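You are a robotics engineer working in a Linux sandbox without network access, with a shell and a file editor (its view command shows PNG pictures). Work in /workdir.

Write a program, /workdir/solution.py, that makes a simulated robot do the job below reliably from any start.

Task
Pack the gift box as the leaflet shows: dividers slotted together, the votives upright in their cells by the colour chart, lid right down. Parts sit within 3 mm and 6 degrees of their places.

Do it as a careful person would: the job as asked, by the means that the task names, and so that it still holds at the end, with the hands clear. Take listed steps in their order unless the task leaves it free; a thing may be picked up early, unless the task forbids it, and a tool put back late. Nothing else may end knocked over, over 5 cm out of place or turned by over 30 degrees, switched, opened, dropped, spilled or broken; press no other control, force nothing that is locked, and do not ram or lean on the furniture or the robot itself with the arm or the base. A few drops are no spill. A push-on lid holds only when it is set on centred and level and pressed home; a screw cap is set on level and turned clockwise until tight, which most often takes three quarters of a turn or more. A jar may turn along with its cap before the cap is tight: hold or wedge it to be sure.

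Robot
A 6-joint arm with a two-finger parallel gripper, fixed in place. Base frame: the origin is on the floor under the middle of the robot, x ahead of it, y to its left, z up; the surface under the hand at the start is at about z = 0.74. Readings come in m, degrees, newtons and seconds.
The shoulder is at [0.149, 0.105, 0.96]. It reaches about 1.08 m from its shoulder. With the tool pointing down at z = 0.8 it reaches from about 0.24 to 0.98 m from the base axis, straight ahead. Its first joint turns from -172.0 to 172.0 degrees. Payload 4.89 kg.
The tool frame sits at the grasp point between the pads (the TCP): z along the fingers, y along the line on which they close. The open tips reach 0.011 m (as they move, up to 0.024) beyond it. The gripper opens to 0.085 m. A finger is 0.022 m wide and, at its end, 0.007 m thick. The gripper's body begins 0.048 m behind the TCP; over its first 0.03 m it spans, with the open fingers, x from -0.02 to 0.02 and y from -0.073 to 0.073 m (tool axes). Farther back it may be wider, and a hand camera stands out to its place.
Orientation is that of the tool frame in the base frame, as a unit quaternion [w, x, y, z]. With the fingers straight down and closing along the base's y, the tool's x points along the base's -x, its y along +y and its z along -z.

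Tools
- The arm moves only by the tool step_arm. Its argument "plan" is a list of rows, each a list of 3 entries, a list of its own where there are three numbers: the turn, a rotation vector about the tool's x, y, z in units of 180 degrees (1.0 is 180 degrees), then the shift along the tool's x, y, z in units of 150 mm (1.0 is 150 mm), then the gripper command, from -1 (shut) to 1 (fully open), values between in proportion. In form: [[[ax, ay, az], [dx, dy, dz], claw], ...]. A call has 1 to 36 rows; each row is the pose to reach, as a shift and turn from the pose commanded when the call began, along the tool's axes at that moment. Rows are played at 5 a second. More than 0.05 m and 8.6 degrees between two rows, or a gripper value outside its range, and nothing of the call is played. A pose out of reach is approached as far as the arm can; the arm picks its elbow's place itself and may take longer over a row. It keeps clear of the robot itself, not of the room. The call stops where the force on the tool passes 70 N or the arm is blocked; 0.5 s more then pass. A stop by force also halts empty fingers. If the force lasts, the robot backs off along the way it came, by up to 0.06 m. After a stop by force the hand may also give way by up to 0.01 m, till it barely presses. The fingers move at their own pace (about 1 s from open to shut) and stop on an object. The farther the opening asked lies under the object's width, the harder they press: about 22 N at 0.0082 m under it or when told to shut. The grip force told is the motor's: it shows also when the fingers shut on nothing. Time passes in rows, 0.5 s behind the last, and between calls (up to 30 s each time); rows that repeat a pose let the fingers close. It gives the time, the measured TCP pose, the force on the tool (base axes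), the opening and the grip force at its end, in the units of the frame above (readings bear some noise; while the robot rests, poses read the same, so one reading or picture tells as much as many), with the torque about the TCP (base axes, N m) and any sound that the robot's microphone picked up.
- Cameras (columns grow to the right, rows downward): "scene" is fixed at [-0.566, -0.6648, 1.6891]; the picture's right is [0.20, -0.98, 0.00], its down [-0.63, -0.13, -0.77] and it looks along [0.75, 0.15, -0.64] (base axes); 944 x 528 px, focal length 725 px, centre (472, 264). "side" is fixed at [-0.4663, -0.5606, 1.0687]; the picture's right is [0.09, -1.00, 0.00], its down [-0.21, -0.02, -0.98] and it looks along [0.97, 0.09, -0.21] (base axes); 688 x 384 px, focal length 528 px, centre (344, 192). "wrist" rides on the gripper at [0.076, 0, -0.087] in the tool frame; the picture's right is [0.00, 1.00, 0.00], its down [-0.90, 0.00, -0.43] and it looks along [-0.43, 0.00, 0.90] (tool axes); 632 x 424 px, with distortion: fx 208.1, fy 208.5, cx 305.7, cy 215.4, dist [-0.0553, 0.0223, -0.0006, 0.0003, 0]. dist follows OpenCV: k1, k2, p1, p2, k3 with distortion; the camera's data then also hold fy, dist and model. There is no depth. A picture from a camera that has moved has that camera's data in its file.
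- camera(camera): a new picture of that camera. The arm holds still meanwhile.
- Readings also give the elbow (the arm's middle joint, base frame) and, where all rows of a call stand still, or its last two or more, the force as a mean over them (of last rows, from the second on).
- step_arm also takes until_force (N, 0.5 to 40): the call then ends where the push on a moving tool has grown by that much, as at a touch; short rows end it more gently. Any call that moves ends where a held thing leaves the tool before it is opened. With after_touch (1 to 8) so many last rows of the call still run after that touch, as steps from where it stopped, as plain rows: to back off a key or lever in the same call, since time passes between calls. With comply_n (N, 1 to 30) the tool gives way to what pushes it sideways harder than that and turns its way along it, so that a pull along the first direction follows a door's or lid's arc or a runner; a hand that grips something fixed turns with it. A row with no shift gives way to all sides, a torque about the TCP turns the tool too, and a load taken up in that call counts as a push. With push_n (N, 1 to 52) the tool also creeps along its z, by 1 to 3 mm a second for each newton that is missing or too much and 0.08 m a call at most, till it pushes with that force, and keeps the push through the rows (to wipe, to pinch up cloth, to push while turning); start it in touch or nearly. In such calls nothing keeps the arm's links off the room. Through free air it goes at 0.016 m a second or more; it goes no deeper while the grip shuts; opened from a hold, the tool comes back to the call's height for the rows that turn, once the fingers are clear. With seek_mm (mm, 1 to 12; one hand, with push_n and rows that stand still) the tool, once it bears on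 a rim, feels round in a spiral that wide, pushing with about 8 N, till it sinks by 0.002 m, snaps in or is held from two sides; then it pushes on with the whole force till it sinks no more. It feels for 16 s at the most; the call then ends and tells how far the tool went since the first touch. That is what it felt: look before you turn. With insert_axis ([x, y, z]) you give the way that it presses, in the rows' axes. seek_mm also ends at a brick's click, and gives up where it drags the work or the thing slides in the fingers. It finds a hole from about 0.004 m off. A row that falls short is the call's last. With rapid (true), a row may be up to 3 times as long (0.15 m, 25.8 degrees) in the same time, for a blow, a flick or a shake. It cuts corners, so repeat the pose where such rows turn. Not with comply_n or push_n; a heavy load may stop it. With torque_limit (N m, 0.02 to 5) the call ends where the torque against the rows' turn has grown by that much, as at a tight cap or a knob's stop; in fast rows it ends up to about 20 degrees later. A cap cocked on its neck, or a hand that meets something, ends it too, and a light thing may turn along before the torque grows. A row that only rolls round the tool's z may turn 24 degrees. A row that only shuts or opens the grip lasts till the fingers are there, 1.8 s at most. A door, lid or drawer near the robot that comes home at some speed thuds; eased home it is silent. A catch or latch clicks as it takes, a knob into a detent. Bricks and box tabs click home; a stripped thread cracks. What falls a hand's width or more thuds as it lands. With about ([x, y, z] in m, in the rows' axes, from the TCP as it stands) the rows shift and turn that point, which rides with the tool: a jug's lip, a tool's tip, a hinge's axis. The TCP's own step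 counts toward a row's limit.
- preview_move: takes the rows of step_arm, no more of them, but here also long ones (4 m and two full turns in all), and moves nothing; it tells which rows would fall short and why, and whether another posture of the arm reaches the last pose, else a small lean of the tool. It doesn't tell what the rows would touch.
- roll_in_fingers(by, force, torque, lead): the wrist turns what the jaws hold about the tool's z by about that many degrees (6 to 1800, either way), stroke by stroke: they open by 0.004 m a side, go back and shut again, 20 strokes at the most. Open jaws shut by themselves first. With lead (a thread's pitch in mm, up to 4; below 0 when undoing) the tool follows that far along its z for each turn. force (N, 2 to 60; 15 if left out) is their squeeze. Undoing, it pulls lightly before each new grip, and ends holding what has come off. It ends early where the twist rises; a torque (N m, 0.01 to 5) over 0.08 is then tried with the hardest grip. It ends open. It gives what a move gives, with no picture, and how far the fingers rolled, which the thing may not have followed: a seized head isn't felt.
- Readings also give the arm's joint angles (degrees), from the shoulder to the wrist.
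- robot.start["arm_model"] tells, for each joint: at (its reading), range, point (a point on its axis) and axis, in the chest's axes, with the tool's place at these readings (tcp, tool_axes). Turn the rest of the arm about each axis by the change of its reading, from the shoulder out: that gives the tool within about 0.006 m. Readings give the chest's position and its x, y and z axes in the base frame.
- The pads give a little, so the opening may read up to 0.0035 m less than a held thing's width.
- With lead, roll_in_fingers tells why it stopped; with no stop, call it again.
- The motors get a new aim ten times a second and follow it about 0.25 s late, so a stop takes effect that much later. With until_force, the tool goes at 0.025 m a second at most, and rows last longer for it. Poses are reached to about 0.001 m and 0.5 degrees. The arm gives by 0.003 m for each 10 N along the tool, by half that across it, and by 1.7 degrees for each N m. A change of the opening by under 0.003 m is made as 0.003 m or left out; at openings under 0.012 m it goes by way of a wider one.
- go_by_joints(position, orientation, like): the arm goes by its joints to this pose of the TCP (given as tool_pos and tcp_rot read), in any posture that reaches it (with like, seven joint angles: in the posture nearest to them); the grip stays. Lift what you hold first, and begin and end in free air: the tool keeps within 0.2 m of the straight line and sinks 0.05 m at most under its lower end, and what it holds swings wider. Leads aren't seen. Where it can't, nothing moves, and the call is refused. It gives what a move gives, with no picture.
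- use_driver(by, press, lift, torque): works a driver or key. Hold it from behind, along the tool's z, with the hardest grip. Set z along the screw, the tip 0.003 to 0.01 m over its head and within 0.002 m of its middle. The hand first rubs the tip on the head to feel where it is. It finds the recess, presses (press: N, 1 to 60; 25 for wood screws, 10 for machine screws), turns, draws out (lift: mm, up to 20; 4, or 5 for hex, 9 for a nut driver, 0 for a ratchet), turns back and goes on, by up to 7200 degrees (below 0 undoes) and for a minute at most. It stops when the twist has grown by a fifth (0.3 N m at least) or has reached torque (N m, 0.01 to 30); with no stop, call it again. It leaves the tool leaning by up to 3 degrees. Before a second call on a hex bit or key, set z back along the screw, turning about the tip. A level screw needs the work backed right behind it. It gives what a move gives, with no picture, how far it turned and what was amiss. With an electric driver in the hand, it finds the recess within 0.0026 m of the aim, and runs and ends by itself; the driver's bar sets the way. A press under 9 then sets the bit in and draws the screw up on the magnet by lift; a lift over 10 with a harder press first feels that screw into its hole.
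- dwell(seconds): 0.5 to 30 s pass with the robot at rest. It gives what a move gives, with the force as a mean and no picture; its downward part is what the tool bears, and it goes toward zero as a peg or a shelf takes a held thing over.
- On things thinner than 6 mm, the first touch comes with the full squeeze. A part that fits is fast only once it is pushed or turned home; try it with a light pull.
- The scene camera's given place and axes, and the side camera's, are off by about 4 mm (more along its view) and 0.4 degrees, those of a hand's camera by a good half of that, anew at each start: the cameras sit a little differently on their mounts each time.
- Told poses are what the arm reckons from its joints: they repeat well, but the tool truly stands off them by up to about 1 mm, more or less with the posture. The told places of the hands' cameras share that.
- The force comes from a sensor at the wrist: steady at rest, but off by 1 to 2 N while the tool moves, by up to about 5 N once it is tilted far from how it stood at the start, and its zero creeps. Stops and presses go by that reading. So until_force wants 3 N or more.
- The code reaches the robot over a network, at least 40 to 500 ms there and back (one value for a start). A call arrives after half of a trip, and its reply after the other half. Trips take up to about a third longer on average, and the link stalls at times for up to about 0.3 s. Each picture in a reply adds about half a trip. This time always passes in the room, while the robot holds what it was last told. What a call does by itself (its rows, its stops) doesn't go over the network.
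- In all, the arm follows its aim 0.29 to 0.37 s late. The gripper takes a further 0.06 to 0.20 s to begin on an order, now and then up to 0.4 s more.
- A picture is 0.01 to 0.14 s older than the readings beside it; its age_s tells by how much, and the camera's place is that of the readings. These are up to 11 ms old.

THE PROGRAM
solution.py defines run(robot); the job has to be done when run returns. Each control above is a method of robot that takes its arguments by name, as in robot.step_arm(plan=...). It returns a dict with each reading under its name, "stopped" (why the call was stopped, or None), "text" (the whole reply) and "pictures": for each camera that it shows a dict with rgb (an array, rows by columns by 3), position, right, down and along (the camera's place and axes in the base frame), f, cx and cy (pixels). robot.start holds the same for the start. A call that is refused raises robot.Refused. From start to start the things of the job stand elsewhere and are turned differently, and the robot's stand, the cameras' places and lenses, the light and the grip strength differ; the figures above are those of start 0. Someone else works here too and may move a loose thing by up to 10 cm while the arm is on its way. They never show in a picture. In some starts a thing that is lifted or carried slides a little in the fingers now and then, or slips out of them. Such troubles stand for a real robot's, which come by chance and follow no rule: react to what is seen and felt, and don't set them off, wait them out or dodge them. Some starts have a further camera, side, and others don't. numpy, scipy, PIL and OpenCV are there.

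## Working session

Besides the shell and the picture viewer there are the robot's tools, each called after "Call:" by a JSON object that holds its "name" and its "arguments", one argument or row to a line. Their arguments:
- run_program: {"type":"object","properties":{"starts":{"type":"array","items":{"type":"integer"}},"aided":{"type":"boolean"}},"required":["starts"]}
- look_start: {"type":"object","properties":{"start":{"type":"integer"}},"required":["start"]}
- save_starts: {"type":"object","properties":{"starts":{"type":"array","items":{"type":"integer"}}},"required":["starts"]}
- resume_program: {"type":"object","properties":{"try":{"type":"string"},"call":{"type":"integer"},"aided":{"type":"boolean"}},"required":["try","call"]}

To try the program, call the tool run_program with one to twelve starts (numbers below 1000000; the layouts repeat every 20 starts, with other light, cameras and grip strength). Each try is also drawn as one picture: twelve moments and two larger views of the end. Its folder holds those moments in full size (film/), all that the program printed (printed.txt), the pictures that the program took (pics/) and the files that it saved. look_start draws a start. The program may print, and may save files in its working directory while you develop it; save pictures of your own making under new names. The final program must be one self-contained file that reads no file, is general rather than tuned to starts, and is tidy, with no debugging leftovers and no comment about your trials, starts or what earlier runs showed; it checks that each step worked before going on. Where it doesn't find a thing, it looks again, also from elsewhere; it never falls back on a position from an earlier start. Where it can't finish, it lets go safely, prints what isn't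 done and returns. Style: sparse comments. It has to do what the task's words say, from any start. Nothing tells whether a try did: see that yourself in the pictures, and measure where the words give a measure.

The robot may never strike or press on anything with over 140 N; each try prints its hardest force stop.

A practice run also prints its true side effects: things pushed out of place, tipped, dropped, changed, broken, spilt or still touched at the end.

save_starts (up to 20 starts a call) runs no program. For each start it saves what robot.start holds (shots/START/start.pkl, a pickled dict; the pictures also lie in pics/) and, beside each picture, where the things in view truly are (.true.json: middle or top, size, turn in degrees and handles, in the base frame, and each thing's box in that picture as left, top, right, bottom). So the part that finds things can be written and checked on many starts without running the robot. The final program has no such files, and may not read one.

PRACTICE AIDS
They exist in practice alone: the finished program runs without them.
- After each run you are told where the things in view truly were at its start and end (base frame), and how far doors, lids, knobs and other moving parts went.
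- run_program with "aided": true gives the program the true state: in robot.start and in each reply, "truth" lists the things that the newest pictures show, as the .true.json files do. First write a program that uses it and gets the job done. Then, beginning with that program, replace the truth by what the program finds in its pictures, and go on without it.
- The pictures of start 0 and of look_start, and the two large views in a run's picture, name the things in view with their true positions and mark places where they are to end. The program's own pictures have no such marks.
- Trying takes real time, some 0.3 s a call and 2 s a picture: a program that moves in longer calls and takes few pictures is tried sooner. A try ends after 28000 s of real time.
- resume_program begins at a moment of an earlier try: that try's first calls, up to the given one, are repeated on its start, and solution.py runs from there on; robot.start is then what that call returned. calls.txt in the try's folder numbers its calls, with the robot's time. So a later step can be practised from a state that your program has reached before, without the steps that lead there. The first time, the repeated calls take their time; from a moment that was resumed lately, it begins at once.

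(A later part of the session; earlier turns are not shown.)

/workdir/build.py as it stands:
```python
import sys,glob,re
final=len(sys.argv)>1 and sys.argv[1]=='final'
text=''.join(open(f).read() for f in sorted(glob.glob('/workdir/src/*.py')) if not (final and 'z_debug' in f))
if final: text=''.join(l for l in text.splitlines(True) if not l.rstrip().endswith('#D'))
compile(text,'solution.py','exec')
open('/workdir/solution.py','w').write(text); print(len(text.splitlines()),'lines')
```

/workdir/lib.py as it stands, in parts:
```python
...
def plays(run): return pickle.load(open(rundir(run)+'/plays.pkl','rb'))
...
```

```bash
cd /workdir && cat src/z_debug.py; cat summ.py; cat stats.py; cat short.sh
```

```text
import pickle
np.set_printoptions(suppress=True, linewidth=220)
DEBUG = {'truth': [], 'shots': [], 'lines': [], 'plays': []}


def ps(T):
    return f'({T[0,3]:.4f},{T[1,3]:.4f},{T[2,3]:.4f}) yaw {yaw_of(T):.2f} tilt {tilt_of(T):.1f}'


def log(*items, level=1):
    line = ' '.join(str(item) for item in items)
    DEBUG['lines'].append(line)
    if level == 0:
        print(line)


def keep(reply, view, hand):
    truth = reply.get('truth') or []
    if isinstance(truth, dict):
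        truth = truth.get('things') or truth.get('wrist') or truth
        if isinstance(truth, dict):
            truth = truth.get('things', [])
    DEBUG['truth'] = truth
    picture = dict(reply['pictures']['wrist'])
    picture['rgb'] = cv2.imencode('.png', picture['rgb'])[1]
    DEBUG['shots'].append(dict(picture=picture, truth=truth, width=hand.width, mount=hand.mount, white=hand.white, t=hand.reading['t'], line=len(DEBUG['lines'])))
    log('   shot', len(DEBUG['shots']) - 1, level=2)


def note(hand):
    DEBUG['plays'].append(dict(t=hand.reading['t'], pose=hand.pose, width=hand.width, truth=hand.reading.get('truth'), text=hand.reading['text'], line=len(DEBUG['lines'])))


import json, os
DEV = json.load(open('/workdir/dev.json')) if os.path.exists('/workdir/dev.json') else {}
RNG = np.random.default_rng()


def dev_offset(goal, holder):
    if 'offset' not in DEV or holder.kind != 'box':
        return goal
    a = RNG.uniform(0, 2 * np.pi)
    d, yaw = DEV['offset'][0] * np.array([np.cos(a), np.sin(a)]), RNG.choice([-1, 1]) * DEV['offset'][1]
    log('  offset', np.round(d, 1), yaw)
    return goal @ level(d[0] / 1e3, d[1] / 1e3, 0, yaw)


_play = Hand.play


def dev_play(self, poses, **options):
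    """Lets go of the load at a random point of a carry, to practise the recoveries."""
    drops = DEV.get('drop', [])
    if self.load and drops and not options and getattr(self, 'carrying', False):
        if DEBUG.get('load') is not self.load:
            DEBUG['load'] = self.load
            DEBUG['at'] = None
            if self.load.kind == drops[0][0] and RNG.random() < drops[0][1] and not DEBUG.get('rescuing'):
                DEBUG['at'] = RNG.uniform(*drops[0][2:4])
        if DEBUG['at'] is not None:
            goal, start = DEBUG['goal'], DEBUG['start']
            for k, pose in enumerate(poses):
                if 1 - apart(pose, goal) / apart(start, goal) >= DEBUG['at'] - 1e-6:
                    plan = self.rows(poses[:k + 3])
                    for row in plan[k:]:
                        row[2] = (self.width + 0.008) / 0.0425 - 1
                    self.reading = self.robot.step_arm(plan=plan)
                    self.aim, self.unsure = self.pose, True
                    log('DROPPED', self.load, round(DEBUG['at'], 2), self.reading['t'])
                    drops.pop(0)
                    DEBUG['dropped'] = 1
                    DEBUG['at'] = None
                    return _play(self, [self.aim] * 2)
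    return _play(self, poses, **options)


Hand.play = dev_play
_travel = Bench.travel


def dev_travel(self, goal, opening=None):
    DEBUG['goal'], DEBUG['start'] = goal, self.hand.aim
    self.hand.carrying = True
    fools = DEV.get('fool', [])
    if fools and self.places and not DEBUG.get('rescuing') and (self.hand.load.kind if self.hand.load else None) == fools[0][1] and fools[0][0] in self.fixtures and RNG.random() < fools[0][2]:
        thing, a = self.fixtures[fools.pop(0)[0]], RNG.uniform(0, 6.28)
        shift = frame(RNG.uniform(0.04, 0.1) * np.array([np.cos(a), np.sin(a), 0]))
        log('FOOLED', thing, np.round(shift[:2, 3], 3))
        thing.pose, goal = shift @ thing.pose, shift @ goal
    try:
        return _travel(self, goal, opening)
    finally:
        self.hand.carrying = False


Bench.travel = dev_travel


def err(pose, name, full=False):
    name = {'box': 'gift box', 'card': 'card divider', 'lid': 'gift lid', 'rack': 'divider rack'}.get(name, name)
    half = {'gift box': .02, 'card divider': .015, 'votive': .028, 'gift lid': .042, 'divider rack': .011}[name]
    things = [t for t in DEBUG['truth'] if t['name'] == name]
    tag = f"#{len(DEBUG['shots']) - 1}"
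    if not things:
        return tag
    centre = carry(pose, [0, 0, half])
    t = min(things, key=lambda t: np.linalg.norm(t['centre'] - centre))
    period = 180 if 'divider' in name else 90
    return f"{tag} [truth-est {np.round((t['centre'] - centre) * 1e3, 1)} yaw {0 if name == 'votive' else wrap(t['yaw'] - yaw_of(pose), period):.1f} tilt {t['tilt']}]"


def dump():
    pickle.dump(DEBUG['shots'], open('shots.pkl', 'wb'))
    open('log.txt', 'w').write('\n'.join(DEBUG['lines']) + '\n')
    pickle.dump(DEBUG['plays'], open('plays.pkl', 'wb'))
import sys,glob,re
for d in sorted(glob.glob(f'/workdir/runs/{int(sys.argv[1]):03d}_*')):
    out=[]
    for l in open(d+'/log.txt'):
        if l.startswith('DROPPED'): out.append('\n   DROP:'+l.split()[1+('votive' in l)])
        elif l.startswith('FOOLED'): out.append('\n   FOOL:'+l.split()[1])
        elif m:=re.match(r'STRAY .*\((\S+),(\S+),(\S+)\) yaw \S+ tilt (\S+) +(.*)',l):
            e=re.match(r'\[ *(\S+) +(\S+) +(\S+?) *\]',m[5]); e=max(abs(float(x)) for x in e.groups()) if e else -1
            out.append(f'[z{(float(m[3])-.74)*1e3:.0f} t{float(m[4]):.0f} e{e:.0f}]')
        elif m:=re.match(r'GRIP (light)?.*lean (\d+) roll (\d+)',l): out.append('pinch' if m[1] else f'grip{m[2]}/{m[3]}')
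        elif l.startswith('DRAG'): out.append('drag')
        elif l.startswith('CENTRE'): out.append('centre')
        elif l.startswith('SETBACK') and not (out and 'DROP' in out[-1]): out.append('<'+re.sub(r' [\d.]+$','',l[8:].strip()).replace('the ','')+'>')
        elif l.startswith('PACK'):
            if out and out[-1].strip('.')=='' : out[-1]+='.'
            else: out.append('.')
    print(d.split('_start')[1],' '.join(out)[:int(sys.argv[2]) if len(sys.argv)>2 else 900])
import sys,glob,re,collections,numpy as np
D=collections.defaultdict(list)
for r in sys.argv[1].split(','):
  for f in sorted(glob.glob(f'/workdir/runs/{int(r):03d}_*/log.txt')):
    tag=f.split('/')[-2].replace('_start','.').lstrip('0')
    for l in open(f):
        w=l.split()
        def add(k,v): D[k].append((float(v),tag))
        if m:=re.match(r'(box|lid|rack|chart|leaflet) ([\d.]+) \(.*,0\.7400\) yaw -?\d+\.00 tilt 0.0(.*)',l): add('find '+m[1]+(' close' if m[3].strip() else ''),m[2])
        elif m:=re.match(r'lid ([\d.]+) ',l): add('lid share',m[1])
        elif m:=re.match(r'(pink|blue|yellow) ([\d.]+) ([\d.]+)',l):
            if float(m[2])>.8: add('votive score',m[2]); add('votive share '+m[1],m[3])
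            else: add('votive other score',m[2])
        elif m:=re.match(r'  sight (\w+).* ([\d.]+) \[ *(\S+) +(\S+)',l.split('#')[0]): add('sight '+m[1],m[2]); add('sight shift '+m[1],np.hypot(float(m[3]),float(m[4])))
        elif m:=re.match(r'  refit (\w+) ([\d.]+)',l): add('refit '+m[1],m[2])
        elif m:=re.match(r'  sits \w+ votive (\S+) (\S+) (\S+) \[',l): add('sits share',m[1]); add('sits colour',m[2]); add('sits off',m[3])
        elif m:=re.match(r'  slot \S+ ([\d.]+) ([\d.]+) \[(.*?)\]',l):
            if float(m[1])>.5: add('slot share',m[1]); add('slot ends',m[2]); d=np.mean([float(x) for x in m[3].split()]); add("dip up" if d>.12 else 'dip down',d)
        elif m:=re.match(r'  held ([\d.]+)',l): add('held',m[1])
        elif m:=re.match(r'  tamped (\S+)',l): add('tamped',m[1])
        elif m:=re.match(r'  placed ([\d.]+) \[ *(\S+) +(\S+) +(\S+?) *\] (\S+)',l): add('lid placed share',m[1]); add('lid placed xy',np.hypot(float(m[2]),float(m[3]))); add('lid placed z',m[4]); add('lid placed tilt',m[5])
        elif m:=re.match(r'calibrated .*\[([\d. ]+)\] #',l): add('calib',min(map(float,m[1].split())))
for k,v in sorted(D.items()):
    v.sort(); print(f'{k:22s} n={len(v):4d} low',' '.join(f'{a:.2f}' for a,b in v[:4]),f'({v[0][1]}) med {v[len(v)//2][0]:.2f} high',' '.join(f'{a:.2f}' for a,b in v[-3:]),f'({v[-1][1]})')
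#!/bin/bash
# short.sh RUN START from-pattern lines
sed -n "/$3/,\$p" /workdir/runs/$(printf %03d $1)_start$2/log.txt | grep -v -E '^   (shot|preview every)|^(pink|blue|yellow|box|lid|chart|leaflet|rack) ' | { if [ "$5" = p ]; then cat; else grep -v '^   play'; fi; } | head -$4 | cut -c1-${6:-175}
```

```bash
cd /workdir && echo '{}' > dev.json && python3 build.py
```

```text
1781 lines
```

Call:
{"name": "run_program", "arguments": {
  "starts": [56,57,58,59]
}}

```text
start 56: the program ran to its end; ended at 471 s after 261 calls; force stops 0; side effects: none; picture: runs/028_start56/film.png
truly, at the start (base frame, m): gift box middle [0.49, -0.306, 0.76], turned -141.0 degrees; card divider middle [0.544, -0.095, 0.767], turned -136.0 degrees; card divider middle [0.572, -0.124, 0.767], turned -136.0 degrees; card divider middle [0.6, -0.153, 0.767], turned -136.0 degrees; card divider middle [0.628, -0.181, 0.767], turned -136.0 degrees; votive middle [0.259, -0.385, 0.768], turned -12.0 degrees; votive middle [0.314, -0.447, 0.768], turned -16.0 degrees; votive middle [0.438, -0.445, 0.768], turned 54.0 degrees; votive middle [0.224, -0.549, 0.768], turned -127.0 degrees; votive middle [0.316, -0.552, 0.768], turned -87.0 degrees; votive middle [0.402, -0.574, 0.768], turned -60.0 degrees; votive middle [0.19, -0.413, 0.768], turned -150.0 degrees; votive middle [0.254, -0.602, 0.768], turned 49.0 degrees; votive middle [0.203, -0.673, 0.768], turned 165.0 degrees; gift lid middle [0.803, -0.017, 0.782], turned -99.0 degrees; leaflet middle [0.678, -0.476, 0.873], turned -139.0 degrees
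truly, at the end (base frame, m): gift box middle [0.491, -0.305, 0.76], turned -140.0 degrees; card divider middle [0.507, -0.324, 0.763], turned -140.0 degrees; card divider middle [0.476, -0.287, 0.763], turned -140.0 degrees; card divider middle [0.473, -0.321, 0.763], turned 130.0 degrees; card divider middle [0.509, -0.29, 0.763], turned 130.0 degrees; votive middle [0.498, -0.238, 0.776], turned 48.0 degrees; votive middle [0.492, -0.306, 0.776], turned 44.0 degrees; votive middle [0.486, -0.372, 0.776], turned 99.0 degrees; votive middle [0.461, -0.269, 0.776], turned -52.0 degrees; votive middle [0.456, -0.336, 0.776], turned -27.0 degrees; votive middle [0.56, -0.312, 0.776], turned 0.0 degrees; votive middle [0.524, -0.341, 0.776], turned -74.0 degrees; votive middle [0.529, -0.275, 0.776], turned 124.0 degrees; votive middle [0.425, -0.299, 0.776], turned -120.0 degrees; gift lid middle [0.492, -0.305, 0.79], turned -140.0 degrees; leaflet middle [0.678, -0.476, 0.873], turned -139.0 degrees
The box is packed and its lid is down.

start 57: the program ran to its end; ended at 418 s after 263 calls; force stops 0; side effects: none; picture: runs/028_start57/film.png
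truly, at the start (base frame, m): gift box middle [0.533, -0.327, 0.76], turned 42.0 degrees; card divider middle [0.663, -0.113, 0.767], turned -153.0 degrees; card divider middle [0.682, -0.149, 0.767], turned -153.0 degrees; card divider middle [0.7, -0.184, 0.767], turned -153.0 degrees; card divider middle [0.719, -0.22, 0.767], turned -153.0 degrees; votive middle [0.339, -0.369, 0.768], turned -101.0 degrees; votive middle [0.448, -0.424, 0.768], turned 74.0 degrees; votive middle [0.586, -0.461, 0.768], turned -50.0 degrees; votive middle [0.284, -0.454, 0.768], turned 73.0 degrees; votive middle [0.393, -0.471, 0.768], turned 145.0 degrees; votive middle [0.464, -0.536, 0.768], turned -3.0 degrees; votive middle [0.215, -0.543, 0.768], turned -75.0 degrees; votive middle [0.297, -0.642, 0.768], turned -171.0 degrees; votive middle [0.402, -0.573, 0.768], turned -7.0 degrees; gift lid middle [0.908, -0.027, 0.782], turned -67.0 degrees
truly, at the end (base frame, m): gift box middle [0.533, -0.326, 0.76], turned 41.0 degrees; card divider middle [0.549, -0.344, 0.763], turned -139.0 degrees; card divider middle [0.517, -0.308, 0.763], turned -139.0 degrees; card divider middle [0.515, -0.342, 0.763], turned 131.0 degrees; card divider middle [0.551, -0.31, 0.763], turned 131.0 degrees; votive middle [0.539, -0.258, 0.776], turned -40.0 degrees; votive middle [0.529, -0.392, 0.776], turned 164.0 degrees; votive middle [0.534, -0.326, 0.776], turned -5.0 degrees; votive middle [0.503, -0.29, 0.776], turned 133.0 degrees; votive middle [0.601, -0.33, 0.776], turned -154.0 degrees; votive middle [0.497, -0.357, 0.776], turned 53.0 degrees; votive middle [0.569, -0.294, 0.776], turned 1.0 degrees; votive middle [0.466, -0.321, 0.776], turned -96.0 degrees; votive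 middle [0.565, -0.361, 0.776], turned 53.0 degrees; gift lid middle [0.533, -0.325, 0.79], turned -139.0 degrees; divider rack middle [0.69, -0.165, 0.751], turned -153.0 degrees
The box is packed and its lid is down.

start 58: the program ran to its end; ended at 463 s after 265 calls; force stops 0; side effects: none; picture: runs/028_start58/film.png
truly, at the start (base frame, m): gift box middle [0.592, -0.454, 0.76], turned -130.0 degrees; card divider middle [0.647, -0.208, 0.767], turned -135.0 degrees; card divider middle [0.675, -0.236, 0.767], turned -135.0 degrees; card divider middle [0.704, -0.265, 0.767], turned -135.0 degrees; card divider middle [0.732, -0.293, 0.767], turned -135.0 degrees; votive middle [0.377, -0.469, 0.768], turned -149.0 degrees; votive middle [0.441, -0.588, 0.768], turned -146.0 degrees; votive middle [0.484, -0.53, 0.768], turned 141.0 degrees; votive middle [0.302, -0.423, 0.768], turned 60.0 degrees; votive middle [0.317, -0.585, 0.768], turned -44.0 degrees; votive middle [0.491, -0.629, 0.768], turned -54.0 degrees; votive middle [0.192, -0.556, 0.768], turned 160.0 degrees; votive middle [0.248, -0.615, 0.768], turned 15.0 degrees; votive middle [0.298, -0.767, 0.768], turned -128.0 degrees; gift lid middle [0.936, -0.187, 0.782], turned -65.0 degrees
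truly, at the end (base frame, m): gift box middle [0.591, -0.455, 0.76], turned -129.0 degrees; card divider middle [0.61, -0.471, 0.763], turned 50.0 degrees; card divider middle [0.573, -0.44, 0.763], turned 51.0 degrees; card divider middle [0.576, -0.473, 0.763], turned 141.0 degrees; card divider middle [0.607, -0.437, 0.763], turned 141.0 degrees; votive middle [0.585, -0.389, 0.776], turned -164.0 degrees; votive middle [0.591, -0.456, 0.776], turned -161.0 degrees; votive middle [0.597, -0.522, 0.776], turned 156.0 degrees; votive middle [0.561, -0.493, 0.776], turned 45.0 degrees; votive middle [0.554, -0.425, 0.776], turned -58.0 degrees; votive middle [0.658, -0.449, 0.776], turned -71.0 degrees; votive middle [0.621, -0.419, 0.776], turned 160.0 degrees; votive middle [0.628, -0.487, 0.776], turned 15.0 degrees; votive middle [0.525, -0.462, 0.776], turned -128.0 degrees; gift lid middle [0.59, -0.455, 0.79], turned -129.0 degrees; leaflet middle [0.812, -0.6, 0.873], turned -129.0 degrees
The box is packed and its lid is down.

start 59: the program ran to its end; ended at 532 s after 329 calls; force stops 0; side effects: none; picture: runs/028_start59/film.png
truly, at the start (base frame, m): gift box middle [0.451, -0.384, 0.76], turned 137.0 degrees; card divider middle [0.487, -0.119, 0.767], turned -130.0 degrees; card divider middle [0.517, -0.145, 0.767], turned -130.0 degrees; card divider middle [0.548, -0.171, 0.767], turned -130.0 degrees; card divider middle [0.579, -0.196, 0.767], turned -130.0 degrees; votive middle [0.287, -0.442, 0.768], turned 37.0 degrees; votive middle [0.518, -0.525, 0.768], turned 40.0 degrees; votive middle [0.36, -0.531, 0.768], turned 99.0 degrees; votive middle [0.231, -0.47, 0.768], turned 53.0 degrees; votive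 middle [0.172, -0.514, 0.768], turned -10.0 degrees; votive middle [0.282, -0.582, 0.768], turned 73.0 degrees; votive middle [0.072, -0.531, 0.768], turned -32.0 degrees; votive middle [0.308, -0.679, 0.768], turned 64.0 degrees; votive middle [0.263, -0.745, 0.768], turned 90.0 degrees; gift lid middle [0.861, -0.112, 0.782], turned 154.0 degrees
truly, at the end (base frame, m): gift box middle [0.455, -0.386, 0.76], turned 136.0 degrees; card divider middle [0.472, -0.403, 0.763], turned 46.0 degrees; card divider middle [0.438, -0.369, 0.763], turned 46.0 degrees; card divider middle [0.438, -0.403, 0.763], turned 136.0 degrees; card divider middle [0.472, -0.369, 0.763], turned 136.0 degrees; votive middle [0.455, -0.32, 0.776], turned 56.0 degrees; votive middle [0.457, -0.454, 0.776], turned 11.0 degrees; votive middle [0.456, -0.387, 0.776], turned 84.0 degrees; votive middle [0.523, -0.386, 0.776], turned 37.0 degrees; votive middle [0.422, -0.353, 0.776], turned -10.0 degrees; votive middle [0.423, -0.421, 0.776], turned 58.0 degrees; votive middle [0.389, -0.387, 0.776], turned -32.0 degrees; votive middle [0.49, -0.42, 0.776], turned 49.0 degrees; votive middle [0.489, -0.353, 0.776], turned 89.0 degrees; gift lid middle [0.455, -0.387, 0.79], turned 136.0 degrees; leaflet middle [0.662, -0.611, 0.873], turned -138.0 degrees
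Setback: the divider (slots down) slipped out of the fingers.
Setback: the divider (slots down) slipped out of the fingers.
Setback: the divider (slots down) slipped out of the fingers.
The box is packed and its lid is down.
```

```bash
cd /workdir && python3 summ.py 28; ./short.sh 28 59 'PACK divider (slots down' 70
```

```text
56 ..............
57 ..............
58 ..............
59 ... <divider (slots down) slipped out of fingers> .. <divider (slots down) slipped out of fingers> . <divider (slots down) slipped out of fingers> ...........
PACK divider (slots down)
  sight divider (slots down) 1.0 [-0.  -0.2  0. ] 0.0 #24
  sight divider (slots down) 1.0 [-0.5  0.1  0. ] 0.7 #25
  grip 0.0025 35.1
SETBACK the divider (slots down) slipped out of the fingers 147.3
  refit box 1.0 shift [0.  0.3 0.4] -0.97 #29
  refit rack 0.58 shift [ 0.4 -0.1  0. ] 2.71 #32
  slot -0.06 1.0 1.0 [0.02 0.01 0.07 0.03 0.02 0.  ] 0.6 #32
  slot -0.02 1.0 1.0 [0.02 0.02 0.02 0.04 0.02 0.01] 0.4 #32
  slot 0.02 0.0 0.0 [0.06 0.13 0.11 0.13 0.12 0.11] 0.0 #32
  slot 0.06 0.0 0.0 [0.05 0.14 0.12 0.1 ] 0.0 #32
PACK divider (slots down)
  sight divider (slots down) 1.0 [-0.8 -0.2  0. ] 0.0 #33
  sight divider (slots down) 1.0 [-0.1  0.1  0. ] 0.7 #34
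  grip 0.0025 35.7
  refit box 1.0 shift [-0.2 -0.1  0. ] 0.02 #35
  held 1.0 [-0.1 -0.3  0. ] [ 0.   -0.    0.52] #35
   pressed 0.0 [-1.0, 1.2, 5.5]
  seated [-0.2  0.1  1.9] [-1.0, 1.2, 5.5]
   pressed -0.4 [-1.4, 1.2, 7.9]
  tamped -0.2 [-1.4, 1.2, 7.9]
  refit box 1.0 shift [ 1.2 -0.2 -0.3] -0.31 #36
  placed #36
PACK divider (slots down)
  sight divider (slots down) 1.0 [-1.1 -0.2  0. ] 0.1 #37
  sight divider (slots down) 1.0 [0.1 0.1 0. ] 0.6 #38
  grip 0.0025 35.4
SETBACK the divider (slots down) slipped out of the fingers 216.5
  refit box 1.0 shift [ 0.2 -0.1  0.1] -1.27 #42
  refit rack 0.58 shift [0.  0.2 0. ] -3.35 #45
  slot -0.06 1.0 1.0 [0.02 0.   0.01 0.05 0.01 0.01] 0.9 #45
  slot -0.02 0.0 0.0 [0.09 0.08 0.14 0.1  0.12 0.09] 0.0 #45
  slot 0.02 0.0 0.0 [0.1  0.09 0.08 0.12 0.11 0.15] 0.0 #45
  slot 0.06 0.0 0.0 [0.11 0.08 0.11 0.1 ] 0.0 #45
PACK divider (slots down)
  sight divider (slots down) 1.0 [-0.5  0.1  0. ] 0.1 #46
  sight divider (slots down) 1.0 [-0.7 -0.1  0. ] 0.7 #47
  grip 0.0025 35.6
SETBACK the divider (slots down) slipped out of the fingers 247.9
  refit box 1.0 shift [-0.1 -0.4  0.5] -1.27 #51
  refit rack 0.55 shift [ 0.4 -0.8  0. ] -3.07 #54
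  slot -0.06 1.0 1.0 [0.02 0.04 0.05 0.05 0.03 0.01] 0.8 #54
  slot -0.02 0.0 0.0 [0.07 0.09 0.09 0.11 0.12 0.1 ] 0.0 #54
  slot 0.02 0.0 0.0 [0.1  0.12 0.12 0.11 0.09 0.15] 0.0 #54
  slot 0.06 0.0 0.0 [0.11 0.08 0.11 0.1 ] 0.0 #54
PACK divider (slots down)
  sight divider (slots down) 1.0 [-0.8  0.   0. ] 0.0 #55
  sight divider (slots down) 1.0 [ 0.  -0.2  0. ] 0.0 #56
  grip 0.0025 35.5
  refit box 1.0 shift [ 0.2  0.3 -0.3] 0.02 #57
  held 1.0 [-0.2  0.2  0. ] [0.   0.   0.45] #57
   pressed 0.0 [-1.2, 0.7, 5.3]
  seated [0.3 0.2 0.3] [-1.2, 0.7, 5.3]
   pressed -0.2 [-0.9, 0.3, 5.5]
  tamped 0.1 [-0.9, 0.3, 5.5]
  refit box 1.0 shift [ 1.  -0.8 -0.2] -0.55 #58
  placed #58
PACK pink votive
  sight pink votive 1.0 [-1.9 -0.4  0. ] 0.0 #59
  sight pink votive 0.94 [ 0.  -0.3  0. ] 0.0 #60
  grip 0.0381 40.5
  refit box 1.0 shift [-0.5 -0.   0.1] -0.0 #61
  seated [-0.  -0.3  0.5] [-0.7, 0.0, 1.3]
  refit box 1.0 shift [-0.1  0.2  0.1] 0.0 #62
  placed #62
  sits pink votive 1.0 1.0 1.1 [ 0.8 -0.7] #62
PACK pink votive
  sight pink votive 1.0 [-2.2  0.6  0. ] 0.0 #63
  sight pink votive 0.94 [-0.2 -0.2  0. ] 0.0 #64
  grip 0.0384 40.9
```

View /workdir/runs/028_start59/film.png

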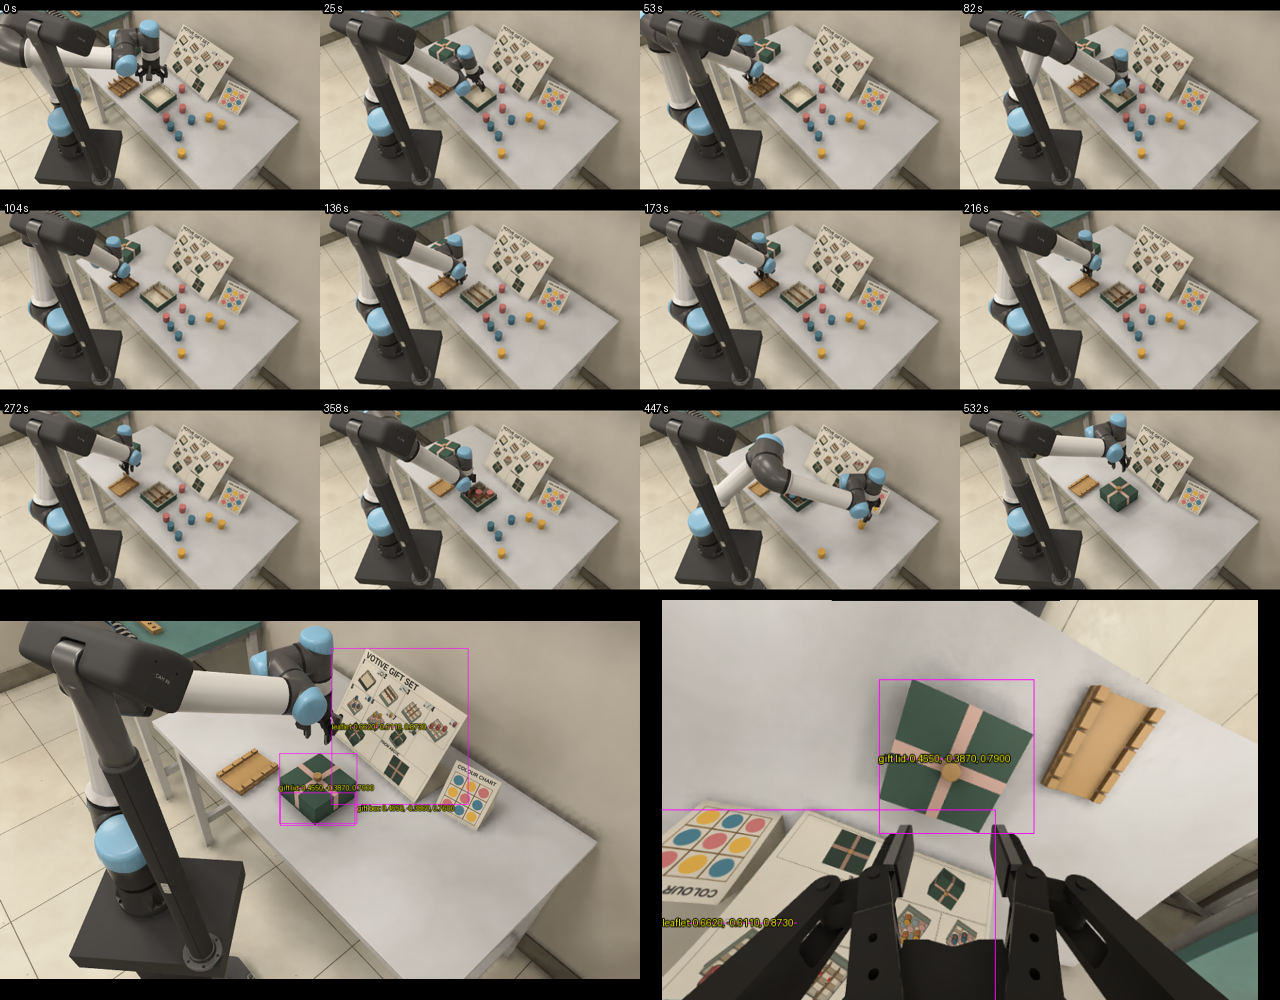

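```bash
cd /workdir && cat > t35.py <<'E'
import pickle,sys
r,s=sys.argv[1].split('.')
P=pickle.load(open(f'runs/{int(r):03d}_start{s}/plays.pkl','rb'))
for t in map(float,sys.argv[2:]):
    k=min(range(len(P)),key=lambda k:abs(P[k]['t']-t))
    for p in P[k-1:k+2]: print(p['t'],p['width'],p['pose'][:3,3].round(4),repr(p['text'][:600]))
    print()
E
python3 t35.py 28.59 147.3 216.5 247.9
```

```text
145.8 0.0025 [ 0.5492 -0.1711  0.7859] "t: 145.8\ntool_pos: [0.5492, -0.1711, 0.7859]\ntcp_rot: [-0.001, -0.428, 0.904, 0.001]\ncontact_force: [-1.1, 0.5, 0.8]\nmean force: [-0.84, 0.14, 0.93]\ntorque: [0.04, -0.06, -0.06]\ngripper_width: 0.0025\ngripper_force: 35.1\njoint angles: [-34.2, 24.2, 0.0, 120.4, 144.6, 90.1, -84.9]\nelbow: [0.208, -0.0921, 1.3481]\njoints allow a turn about the tool's z of: [260.0, -90.0]\nchest position: [0.0001, -0.0001, 0.96]\nchest axes: [[1.0, 0.0, 0.0], [0.0, 1.0, 0.0], [0.0, 0.0, 1.0]]"
147.3 0.0 [ 0.5488 -0.1707  0.8114] "t: 147.3\ntool_pos: [0.5488, -0.1707, 0.8114]\ntcp_rot: [-0.001, -0.429, 0.903, 0.0]\ncontact_force: [-0.7, -0.3, 0.0]\ntorque: [0.07, -0.1, -0.01]\ngripper_width: 0.0\ngripper_force: 33.6\njoint angles: [-34.2, 21.0, 0.0, 119.7, 140.7, 90.1, -85.0]\nelbow: [0.19, -0.08, 1.357]\njoints allow a turn about the tool's z of: [260.0, -90.0]\nchest position: [0.0001, -0.0001, 0.96]\nchest axes: [[1.0, 0.0, 0.0], [0.0, 1.0, 0.0], [0.0, 0.0, 1.0]]\nstopped in row 5: the held thing left the tool; the commanded pose is now the measured one"
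150.4 0.0851 [ 0.5644 -0.1874  1.09  ] "t: 150.4\ntool_pos: [0.5644, -0.1874, 1.09]\ntcp_rot: [0.001, 0.158, 0.987, -0.001]\ncontact_force: [-0.7, -0.4, 0.2]\ntorque: [0.06, -0.11, -0.01]\ngripper_width: 0.0851\ngripper_force: 0.1\njoint angles: [-34.8, 4.4, 0.0, 93.2, 97.7, 90.0, -16.6]\nelbow: [0.0912, -0.013, 1.384]\njoints allow a turn about the tool's z of: [190.0, -150.0]\nchest position: [0.0001, -0.0001, 0.96]\nchest axes: [[1.0, 0.0, 0.0], [0.0, 1.0, 0.0], [0.0, 0.0, 1.0]]"

214.8 0.0025 [ 0.5796 -0.1968  0.7859] "t: 214.8\ntool_pos: [0.5796, -0.1968, 0.7859]\ntcp_rot: [0.0, -0.428, 0.904, 0.003]\ncontact_force: [-0.5, 0.0, 0.4]\nmean force: [-0.45, 0.21, 0.44]\ntorque: [0.01, -0.05, 0.01]\ngripper_width: 0.0025\ngripper_force: 35.4\njoint angles: [-34.8, 27.7, 0.0, 114.0, 141.3, 89.9, -85.5]\nelbow: [0.226, -0.1069, 1.3361]\njoints allow a turn about the tool's z of: [260.0, -90.0]\nchest position: [0.0001, -0.0001, 0.96]\nchest axes: [[1.0, 0.0, 0.0], [0.0, 1.0, 0.0], [0.0, 0.0, 1.0]]"
216.5 0.0 [ 0.5793 -0.1969  0.8107] "t: 216.5\ntool_pos: [0.5793, -0.1969, 0.8107]\ntcp_rot: [0.0, -0.428, 0.904, 0.003]\ncontact_force: [-1.0, 0.0, -0.1]\ntorque: [0.02, -0.15, -0.01]\ngripper_width: 0.0\ngripper_force: 32.9\njoint angles: [-34.8, 24.9, 0.0, 113.2, 137.8, 89.9, -85.5]\nelbow: [0.211, -0.096, 1.3449]\njoints allow a turn about the tool's z of: [260.0, -90.0]\nchest position: [0.0001, -0.0001, 0.96]\nchest axes: [[1.0, 0.0, 0.0], [0.0, 1.0, 0.0], [0.0, 0.0, 1.0]]\nstopped in row 5: the held thing left the tool; the commanded pose is now the measured one"
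219.6 0.0851 [ 0.5662 -0.1868  1.0904] "t: 219.6\ntool_pos: [0.5662, -0.1868, 1.0904]\ntcp_rot: [0.001, 0.159, 0.987, -0.002]\ncontact_force: [-0.5, 0.0, 0.0]\ntorque: [-0.01, -0.06, -0.04]\ngripper_width: 0.0851\ngripper_force: 0.0\njoint angles: [-34.6, 4.5, 0.0, 93.0, 97.7, 90.2, -16.2]\nelbow: [0.092, -0.0132, 1.3838]\njoints allow a turn about the tool's z of: [190.0, -150.0]\nchest position: [0.0001, -0.0001, 0.96]\nchest axes: [[1.0, 0.0, 0.0], [0.0, 1.0, 0.0], [0.0, 0.0, 1.0]]"

246.0 0.0025 [ 0.5805 -0.197   0.7866] "t: 246.0\ntool_pos: [0.5805, -0.197, 0.7866]\ntcp_rot: [0.001, -0.431, 0.902, 0.002]\ncontact_force: [-0.8, 0.2, 0.4]\nmean force: [-0.63, 0.07, 0.34]\ntorque: [-0.02, -0.1, 0.0]\ngripper_width: 0.0025\ngripper_force: 35.6\njoint angles: [-34.8, 27.7, 0.0, 114.0, 141.5, 89.8, -85.8]\nelbow: [0.226, -0.1069, 1.3359]\njoints allow a turn about the tool's z of: [260.0, -90.0]\nchest position: [0.0001, -0.0001, 0.96]\nchest axes: [[1.0, 0.0, 0.0], [0.0, 1.0, 0.0], [0.0, 0.0, 1.0]]"
247.9 0.0 [ 0.5802 -0.1969  0.8112] "t: 247.9\ntool_pos: [0.5802, -0.1969, 0.8112]\ntcp_rot: [0.001, -0.431, 0.902, 0.002]\ncontact_force: [-0.9, 0.5, -0.3]\ntorque: [-0.06, -0.12, -0.04]\ngripper_width: 0.0\ngripper_force: 33.3\njoint angles: [-34.8, 24.9, 0.0, 113.3, 138.0, 89.8, -85.8]\nelbow: [0.2111, -0.096, 1.3459]\njoints allow a turn about the tool's z of: [260.0, -90.0]\nchest position: [0.0001, -0.0001, 0.96]\nchest axes: [[1.0, 0.0, 0.0], [0.0, 1.0, 0.0], [0.0, 0.0, 1.0]]\nstopped in row 5: the held thing left the tool; the commanded pose is now the measured one"
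251.0 0.0848 [ 0.5655 -0.187   1.0899] "t: 251.0\ntool_pos: [0.5655, -0.187, 1.0899]\ntcp_rot: [0.001, 0.157, 0.988, 0.0]\ncontact_force: [-0.5, -0.4, -0.2]\ntorque: [0.07, -0.08, -0.02]\ngripper_width: 0.0848\ngripper_force: 0.1\njoint angles: [-34.7, 4.5, 0.0, 93.1, 97.7, 90.0, -16.6]\nelbow: [0.0912, -0.0129, 1.3841]\njoints allow a turn about the tool's z of: [190.0, -150.0]\nchest position: [0.0001, -0.0001, 0.96]\nchest axes: [[1.0, 0.0, 0.0], [0.0, 1.0, 0.0], [0.0, 0.0, 1.0]]"
```

```bash
cd /workdir && echo '{"drop": [["votive",0.5,0.02,0.98],["votive",0.5,0.02,0.98],["votive",0.7,0.02,0.98],["lid",1,0.02,0.98]]}' > dev.json
```

```text
(no output)
```

Call:
{"name": "run_program", "arguments": {
  "starts": [60,61,62,63,64,65],
  "aided": true
}}

```text
start 60: the program ran to its end; ended at 884 s after 555 calls; force stops 0; side effects: none; picture: runs/029_start60/film.png
truly, at the start (base frame, m): gift box middle [0.46, -0.407, 0.76], turned -144.0 degrees; card divider middle [0.534, -0.214, 0.767], turned -118.0 degrees; card divider middle [0.569, -0.233, 0.767], turned -118.0 degrees; card divider middle [0.604, -0.252, 0.767], turned -118.0 degrees; card divider middle [0.64, -0.271, 0.767], turned -118.0 degrees; votive middle [0.305, -0.37, 0.768], turned -127.0 degrees; votive middle [0.328, -0.479, 0.768], turned 71.0 degrees; votive middle [0.443, -0.618, 0.768], turned 114.0 degrees; votive middle [0.244, -0.547, 0.768], turned 35.0 degrees; votive middle [0.316, -0.596, 0.768], turned 55.0 degrees; votive middle [0.271, -0.66, 0.768], turned -171.0 degrees; votive middle [0.165, -0.565, 0.768], turned 159.0 degrees; votive middle [0.207, -0.697, 0.768], turned 175.0 degrees; votive middle [0.327, -0.752, 0.768], turned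 95.0 degrees; gift lid middle [0.841, -0.164, 0.782], turned 123.0 degrees
truly, at the end (base frame, m): gift box middle [0.461, -0.407, 0.76], turned -143.0 degrees; card divider middle [0.475, -0.426, 0.763], turned -143.0 degrees; card divider middle [0.447, -0.388, 0.763], turned 37.0 degrees; card divider middle [0.442, -0.422, 0.763], turned -53.0 degrees; card divider middle [0.481, -0.393, 0.763], turned -53.0 degrees; votive middle [0.452, -0.475, 0.776], turned 146.0 degrees; votive middle [0.471, -0.341, 0.776], turned -129.0 degrees; votive middle [0.462, -0.407, 0.776], turned 174.0 degrees; votive middle [0.423, -0.436, 0.776], turned 21.0 degrees; votive middle [0.53, -0.417, 0.776], turned 115.0 degrees; votive middle [0.435, -0.369, 0.776], turned -96.0 degrees; votive middle [0.49, -0.446, 0.776], turned 144.0 degrees; votive middle [0.395, -0.399, 0.776], turned 160.0 degrees; votive middle [0.502, -0.379, 0.776], turned 170.0 degrees; gift lid middle [0.461, -0.407, 0.79], turned 127.0 degrees; leaflet middle [0.719, -0.503, 0.873], turned -137.0 degrees
The box is packed and its lid is down.

start 61: the program ran to its end; ended at 801 s after 474 calls; force stops 0; side effects: none; picture: runs/029_start61/film.png
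truly, at the start (base frame, m): gift box middle [0.373, -0.367, 0.76], turned 72.0 degrees; card divider middle [0.516, -0.163, 0.767], turned -153.0 degrees; card divider middle [0.534, -0.198, 0.767], turned -153.0 degrees; card divider middle [0.553, -0.234, 0.767], turned -153.0 degrees; card divider middle [0.571, -0.269, 0.767], turned -153.0 degrees; votive middle [0.199, -0.425, 0.768], turned -139.0 degrees; votive middle [0.435, -0.526, 0.768], turned 1.0 degrees; votive middle [0.397, -0.609, 0.768], turned -118.0 degrees; votive middle [0.138, -0.523, 0.768], turned 17.0 degrees; votive middle [0.247, -0.557, 0.768], turned 148.0 degrees; votive middle [0.199, -0.613, 0.768], turned -98.0 degrees; votive middle [0.068, -0.745, 0.768], turned 64.0 degrees; votive middle [0.157, -0.703, 0.768], turned 175.0 degrees; votive middle [0.32, -0.764, 0.768], turned -25.0 degrees; gift lid middle [0.702, -0.037, 0.782], turned 86.0 degrees; leaflet middle [0.617, -0.635, 0.873], turned -135.0 degrees
truly, at the end (base frame, m): gift box middle [0.375, -0.37, 0.76], turned 72.0 degrees; card divider middle [0.397, -0.377, 0.763], turned 71.0 degrees; card divider middle [0.352, -0.362, 0.763], turned 72.0 degrees; card divider middle [0.367, -0.393, 0.763], turned 162.0 degrees; card divider middle [0.383, -0.347, 0.763], turned 162.0 degrees; votive middle [0.375, -0.37, 0.776], turned -120.0 degrees; votive middle [0.405, -0.43, 0.776], turned 1.0 degrees; votive middle [0.345, -0.311, 0.776], turned -118.0 degrees; votive middle [0.361, -0.415, 0.776], turned 47.0 degrees; votive middle [0.436, -0.34, 0.776], turned 169.0 degrees; votive middle [0.332, -0.356, 0.776], turned -82.0 degrees; votive middle [0.317, -0.401, 0.776], turned 87.0 degrees; votive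 middle [0.391, -0.325, 0.776], turned -155.0 degrees; votive middle [0.42, -0.385, 0.776], turned 172.0 degrees; gift lid middle [0.375, -0.37, 0.79], turned 71.0 degrees; divider rack middle [0.544, -0.216, 0.751], turned -153.0 degrees
The box is packed and its lid is down.

start 62: the program ran to its end; ended at 1060 s after 665 calls; force stops 0; side effects: none; picture: runs/029_start62/film.png
truly, at the start (base frame, m): gift box middle [0.518, -0.307, 0.76], turned -137.0 degrees; card divider middle [0.643, -0.144, 0.767], turned -147.0 degrees; card divider middle [0.665, -0.177, 0.767], turned -147.0 degrees; card divider middle [0.687, -0.211, 0.767], turned -147.0 degrees; card divider middle [0.709, -0.244, 0.767], turned -147.0 degrees; votive middle [0.398, -0.21, 0.768], turned 24.0 degrees; votive middle [0.399, -0.438, 0.768], turned 43.0 degrees; votive middle [0.472, -0.499, 0.768], turned 42.0 degrees; votive middle [0.331, -0.317, 0.768], turned -162.0 degrees; votive middle [0.308, -0.483, 0.768], turned 38.0 degrees; votive middle [0.352, -0.55, 0.768], turned -42.0 degrees; votive middle [0.189, -0.421, 0.768], turned -96.0 degrees; votive middle [0.258, -0.588, 0.768], turned -155.0 degrees; votive middle [0.378, -0.621, 0.768], turned 123.0 degrees; gift lid middle [0.856, -0.055, 0.782], turned -86.0 degrees; divider rack middle [0.676, -0.194, 0.751], turned -147.0 degrees
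truly, at the end (base frame, m): gift box middle [0.52, -0.309, 0.76], turned -137.0 degrees; card divider middle [0.537, -0.326, 0.763], turned -137.0 degrees; card divider middle [0.504, -0.291, 0.763], turned -137.0 degrees; card divider middle [0.503, -0.325, 0.763], turned 133.0 degrees; card divider middle [0.538, -0.293, 0.763], turned 133.0 degrees; votive middle [0.517, -0.378, 0.776], turned -21.0 degrees; votive middle [0.52, -0.309, 0.776], turned -171.0 degrees; votive middle [0.522, -0.243, 0.776], turned 101.0 degrees; votive middle [0.587, -0.311, 0.776], turned -102.0 degrees; votive middle [0.485, -0.342, 0.776], turned 70.0 degrees; votive middle [0.488, -0.274, 0.776], turned 104.0 degrees; votive middle [0.554, -0.277, 0.776], turned -17.0 degrees; votive middle [0.453, -0.307, 0.776], turned -80.0 degrees; votive middle [0.553, -0.343, 0.776], turned -162.0 degrees; gift lid middle [0.52, -0.309, 0.79], turned 133.0 degrees; leaflet middle [0.739, -0.449, 0.873], turned -133.0 degrees
The box is packed and its lid is down.

start 63: the program ran to its end; ended at 869 s after 529 calls; force stops 0; side effects: none; picture: runs/029_start63/film.png
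truly, at the start (base frame, m): gift box middle [0.453, -0.311, 0.76], turned -135.0 degrees; card divider middle [0.588, -0.191, 0.767], turned -138.0 degrees; card divider middle [0.614, -0.221, 0.767], turned -138.0 degrees; card divider middle [0.641, -0.251, 0.767], turned -138.0 degrees; card divider middle [0.667, -0.281, 0.767], turned -138.0 degrees; votive middle [0.223, -0.393, 0.768], turned 136.0 degrees; votive middle [0.35, -0.239, 0.768], turned 78.0 degrees; votive middle [0.449, -0.483, 0.768], turned -91.0 degrees; votive middle [0.189, -0.445, 0.768], turned -46.0 degrees; votive middle [0.344, -0.453, 0.768], turned -34.0 degrees; votive middle [0.286, -0.52, 0.768], turned -159.0 degrees; votive middle [0.159, -0.601, 0.768], turned 148.0 degrees; votive middle [0.115, -0.495, 0.768], turned 18.0 degrees; votive middle [0.234, -0.673, 0.768], turned 133.0 degrees; gift lid middle [0.775, -0.011, 0.782], turned 111.0 degrees; leaflet middle [0.673, -0.525, 0.873], turned -123.0 degrees
truly, at the end (base frame, m): gift box middle [0.45, -0.312, 0.76], turned -136.0 degrees; card divider middle [0.467, -0.329, 0.763], turned 44.0 degrees; card divider middle [0.434, -0.295, 0.763], turned 44.0 degrees; card divider middle [0.433, -0.329, 0.763], turned 134.0 degrees; card divider middle [0.468, -0.295, 0.763], turned 134.0 degrees; votive middle [0.45, -0.312, 0.776], turned -115.0 degrees; votive middle [0.449, -0.38, 0.776], turned 33.0 degrees; votive middle [0.453, -0.244, 0.776], turned -50.0 degrees; votive middle [0.417, -0.278, 0.776], turned 29.0 degrees; votive middle [0.518, -0.314, 0.776], turned 26.0 degrees; votive middle [0.416, -0.346, 0.776], turned -174.0 degrees; votive middle [0.485, -0.279, 0.776], turned -122.0 degrees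; votive middle [0.483, -0.347, 0.776], turned 14.0 degrees; votive middle [0.383, -0.313, 0.776], turned 119.0 degrees; gift lid middle [0.45, -0.312, 0.79], turned 134.0 degrees; divider rack middle [0.627, -0.236, 0.751], turned -138.0 degrees
The box is packed and its lid is down.

start 64: the program ran to its end; ended at 825 s after 426 calls; force stops 0; side effects: none; picture: runs/029_start64/film.png
truly, at the start (base frame, m): gift box middle [0.434, -0.297, 0.76], turned -125.0 degrees; card divider middle [0.514, -0.117, 0.767], turned -109.0 degrees; card divider middle [0.552, -0.13, 0.767], turned -109.0 degrees; card divider middle [0.589, -0.143, 0.767], turned -109.0 degrees; card divider middle [0.627, -0.157, 0.767], turned -109.0 degrees; votive middle [0.242, -0.399, 0.768], turned 104.0 degrees; votive middle [0.312, -0.42, 0.768], turned 49.0 degrees; votive middle [0.463, -0.462, 0.768], turned 144.0 degrees; votive middle [0.19, -0.479, 0.768], turned -88.0 degrees; votive middle [0.373, -0.516, 0.768], turned 71.0 degrees; votive middle [0.345, -0.588, 0.768], turned 110.0 degrees; votive middle [0.104, -0.514, 0.768], turned 29.0 degrees; votive middle [0.167, -0.597, 0.768], turned 142.0 degrees; votive middle [0.264, -0.568, 0.768], turned 53.0 degrees; gift lid middle [0.783, -0.022, 0.782], turned -78.0 degrees
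truly, at the end (base frame, m): gift box middle [0.434, -0.296, 0.76], turned -125.0 degrees; card divider middle [0.454, -0.31, 0.763], turned -125.0 degrees; card divider middle [0.415, -0.282, 0.763], turned -125.0 degrees; card divider middle [0.421, -0.315, 0.763], turned -35.0 degrees; card divider middle [0.448, -0.277, 0.763], turned -35.0 degrees; votive middle [0.423, -0.23, 0.776], turned 35.0 degrees; votive middle [0.435, -0.296, 0.776], turned 24.0 degrees; votive middle [0.448, -0.363, 0.776], turned 111.0 degrees; votive middle [0.407, -0.335, 0.776], turned -89.0 degrees; votive middle [0.501, -0.285, 0.776], turned 56.0 degrees; votive middle [0.396, -0.269, 0.776], turned 95.0 degrees; votive middle [0.461, -0.259, 0.776], turned 44.0 degrees; votive middle [0.369, -0.309, 0.776], turned 138.0 degrees; votive middle [0.474, -0.324, 0.776], turned 45.0 degrees; gift lid middle [0.435, -0.296, 0.79], turned 145.0 degrees; divider rack middle [0.571, -0.137, 0.751], turned -110.0 degrees
The box is packed and its lid is down.

start 65: the program ran to its end; ended at 973 s after 473 calls; force stops 0; side effects: none; picture: runs/029_start65/film.png
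truly, at the start (base frame, m): gift box middle [0.461, -0.317, 0.76], turned 30.0 degrees; card divider middle [0.506, -0.051, 0.767], turned -142.0 degrees; card divider middle [0.531, -0.083, 0.767], turned -142.0 degrees; card divider middle [0.556, -0.114, 0.767], turned -142.0 degrees; card divider middle [0.58, -0.146, 0.767], turned -142.0 degrees; votive middle [0.206, -0.359, 0.768], turned 46.0 degrees; votive middle [0.319, -0.456, 0.768], turned 55.0 degrees; votive middle [0.421, -0.493, 0.768], turned -92.0 degrees; votive middle [0.154, -0.433, 0.768], turned 54.0 degrees; votive middle [0.271, -0.342, 0.768], turned 42.0 degrees; votive middle [0.386, -0.558, 0.768], turned 76.0 degrees; votive middle [0.081, -0.567, 0.768], turned -12.0 degrees; votive middle [0.182, -0.551, 0.768], turned 172.0 degrees; votive middle [0.257, -0.655, 0.768], turned -86.0 degrees; gift lid middle [0.815, -0.091, 0.782], turned -140.0 degrees; divider rack middle [0.543, -0.099, 0.751], turned -142.0 degrees
truly, at the end (base frame, m): gift box middle [0.46, -0.319, 0.76], turned 29.0 degrees; card divider middle [0.472, -0.34, 0.763], turned -151.0 degrees; card divider middle [0.449, -0.298, 0.763], turned -151.0 degrees; card divider middle [0.439, -0.33, 0.763], turned 119.0 degrees; card divider middle [0.482, -0.307, 0.763], turned 119.0 degrees; votive middle [0.48, -0.255, 0.776], turned 88.0 degrees; votive middle [0.46, -0.319, 0.776], turned 100.0 degrees; votive middle [0.443, -0.384, 0.776], turned -47.0 degrees; votive middle [0.437, -0.278, 0.776], turned 114.0 degrees; votive middle [0.525, -0.337, 0.776], turned 87.0 degrees; votive middle [0.419, -0.342, 0.776], turned 121.0 degrees; votive middle [0.394, -0.301, 0.776], turned 63.0 degrees;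 votive middle [0.483, -0.36, 0.776], turned -114.0 degrees; votive middle [0.501, -0.295, 0.776], turned -26.0 degrees; gift lid middle [0.46, -0.319, 0.79], turned -151.0 degrees; divider rack middle [0.543, -0.099, 0.751], turned -142.0 degrees
The box is packed and its lid is down.
```

```bash
cd /workdir && python3 summ.py 29
```

```text
60 ..... 
   DROP:votive . <pink votive is not where it was> . <pink votive is not where it was> [z-1 t1 e1] grip1/0 . 
   DROP:votive [z32 t50 e1] grip9/0 ... 
   DROP:votive [z18 t88 e1] grip40/0 ........ <lid is not where it was> . 
   DROP:lid [z12 t8 e1] grip8/0 .
61 ........ 
   DROP:votive .... 
   DROP:votive . 
   DROP:votive [z17 t87 e1] grip8/0 [z18 t88 e1] grip39/0 .... 
   DROP:lid [z17 t12 e2] grip12/0 .
62 .... <divider (slots down) slipped out of fingers> [z33 t100 e1] pinch <divider (slots down) slipped out of fingers> [z1 t90 e1] drag [z1 t90 e1] drag [z1 t90 e0] drag [z1 t90 e0] drag [z1 t90 e1] pinch [z65 t90 e1] grip50/40 ... 
   DROP:votive .... 
   DROP:votive .. 
   DROP:votive ..... 
   DROP:lid [z13 t6 e1] grip6/0 .
63 ...... 
   DROP:votive [z18 t88 e1] grip39/0 . 
   DROP:votive [z17 t87 e2] grip38/0 . 
   DROP:votive [z37 t1 e1] grip1/0 .. <pink votive is not where it was> ........ 
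   DROP:lid [z17 t11 e1] grip11/0 .
64 ...... 
   DROP:votive .. 
   DROP:votive [z32 t52 e1] grip12/0 . 
   DROP:votive ........ 
   DROP:lid [z34 t24 e0] grip24/0 .
65 ....... 
   DROP:votive [z18 t90 e1] grip4/0 [z18 t89 e1] grip6/0 [z17 t88 e0] grip39/0 . <pink votive is not where it was> . 
   DROP:votive . 
   DROP:votive ........ 
   DROP:lid .
```

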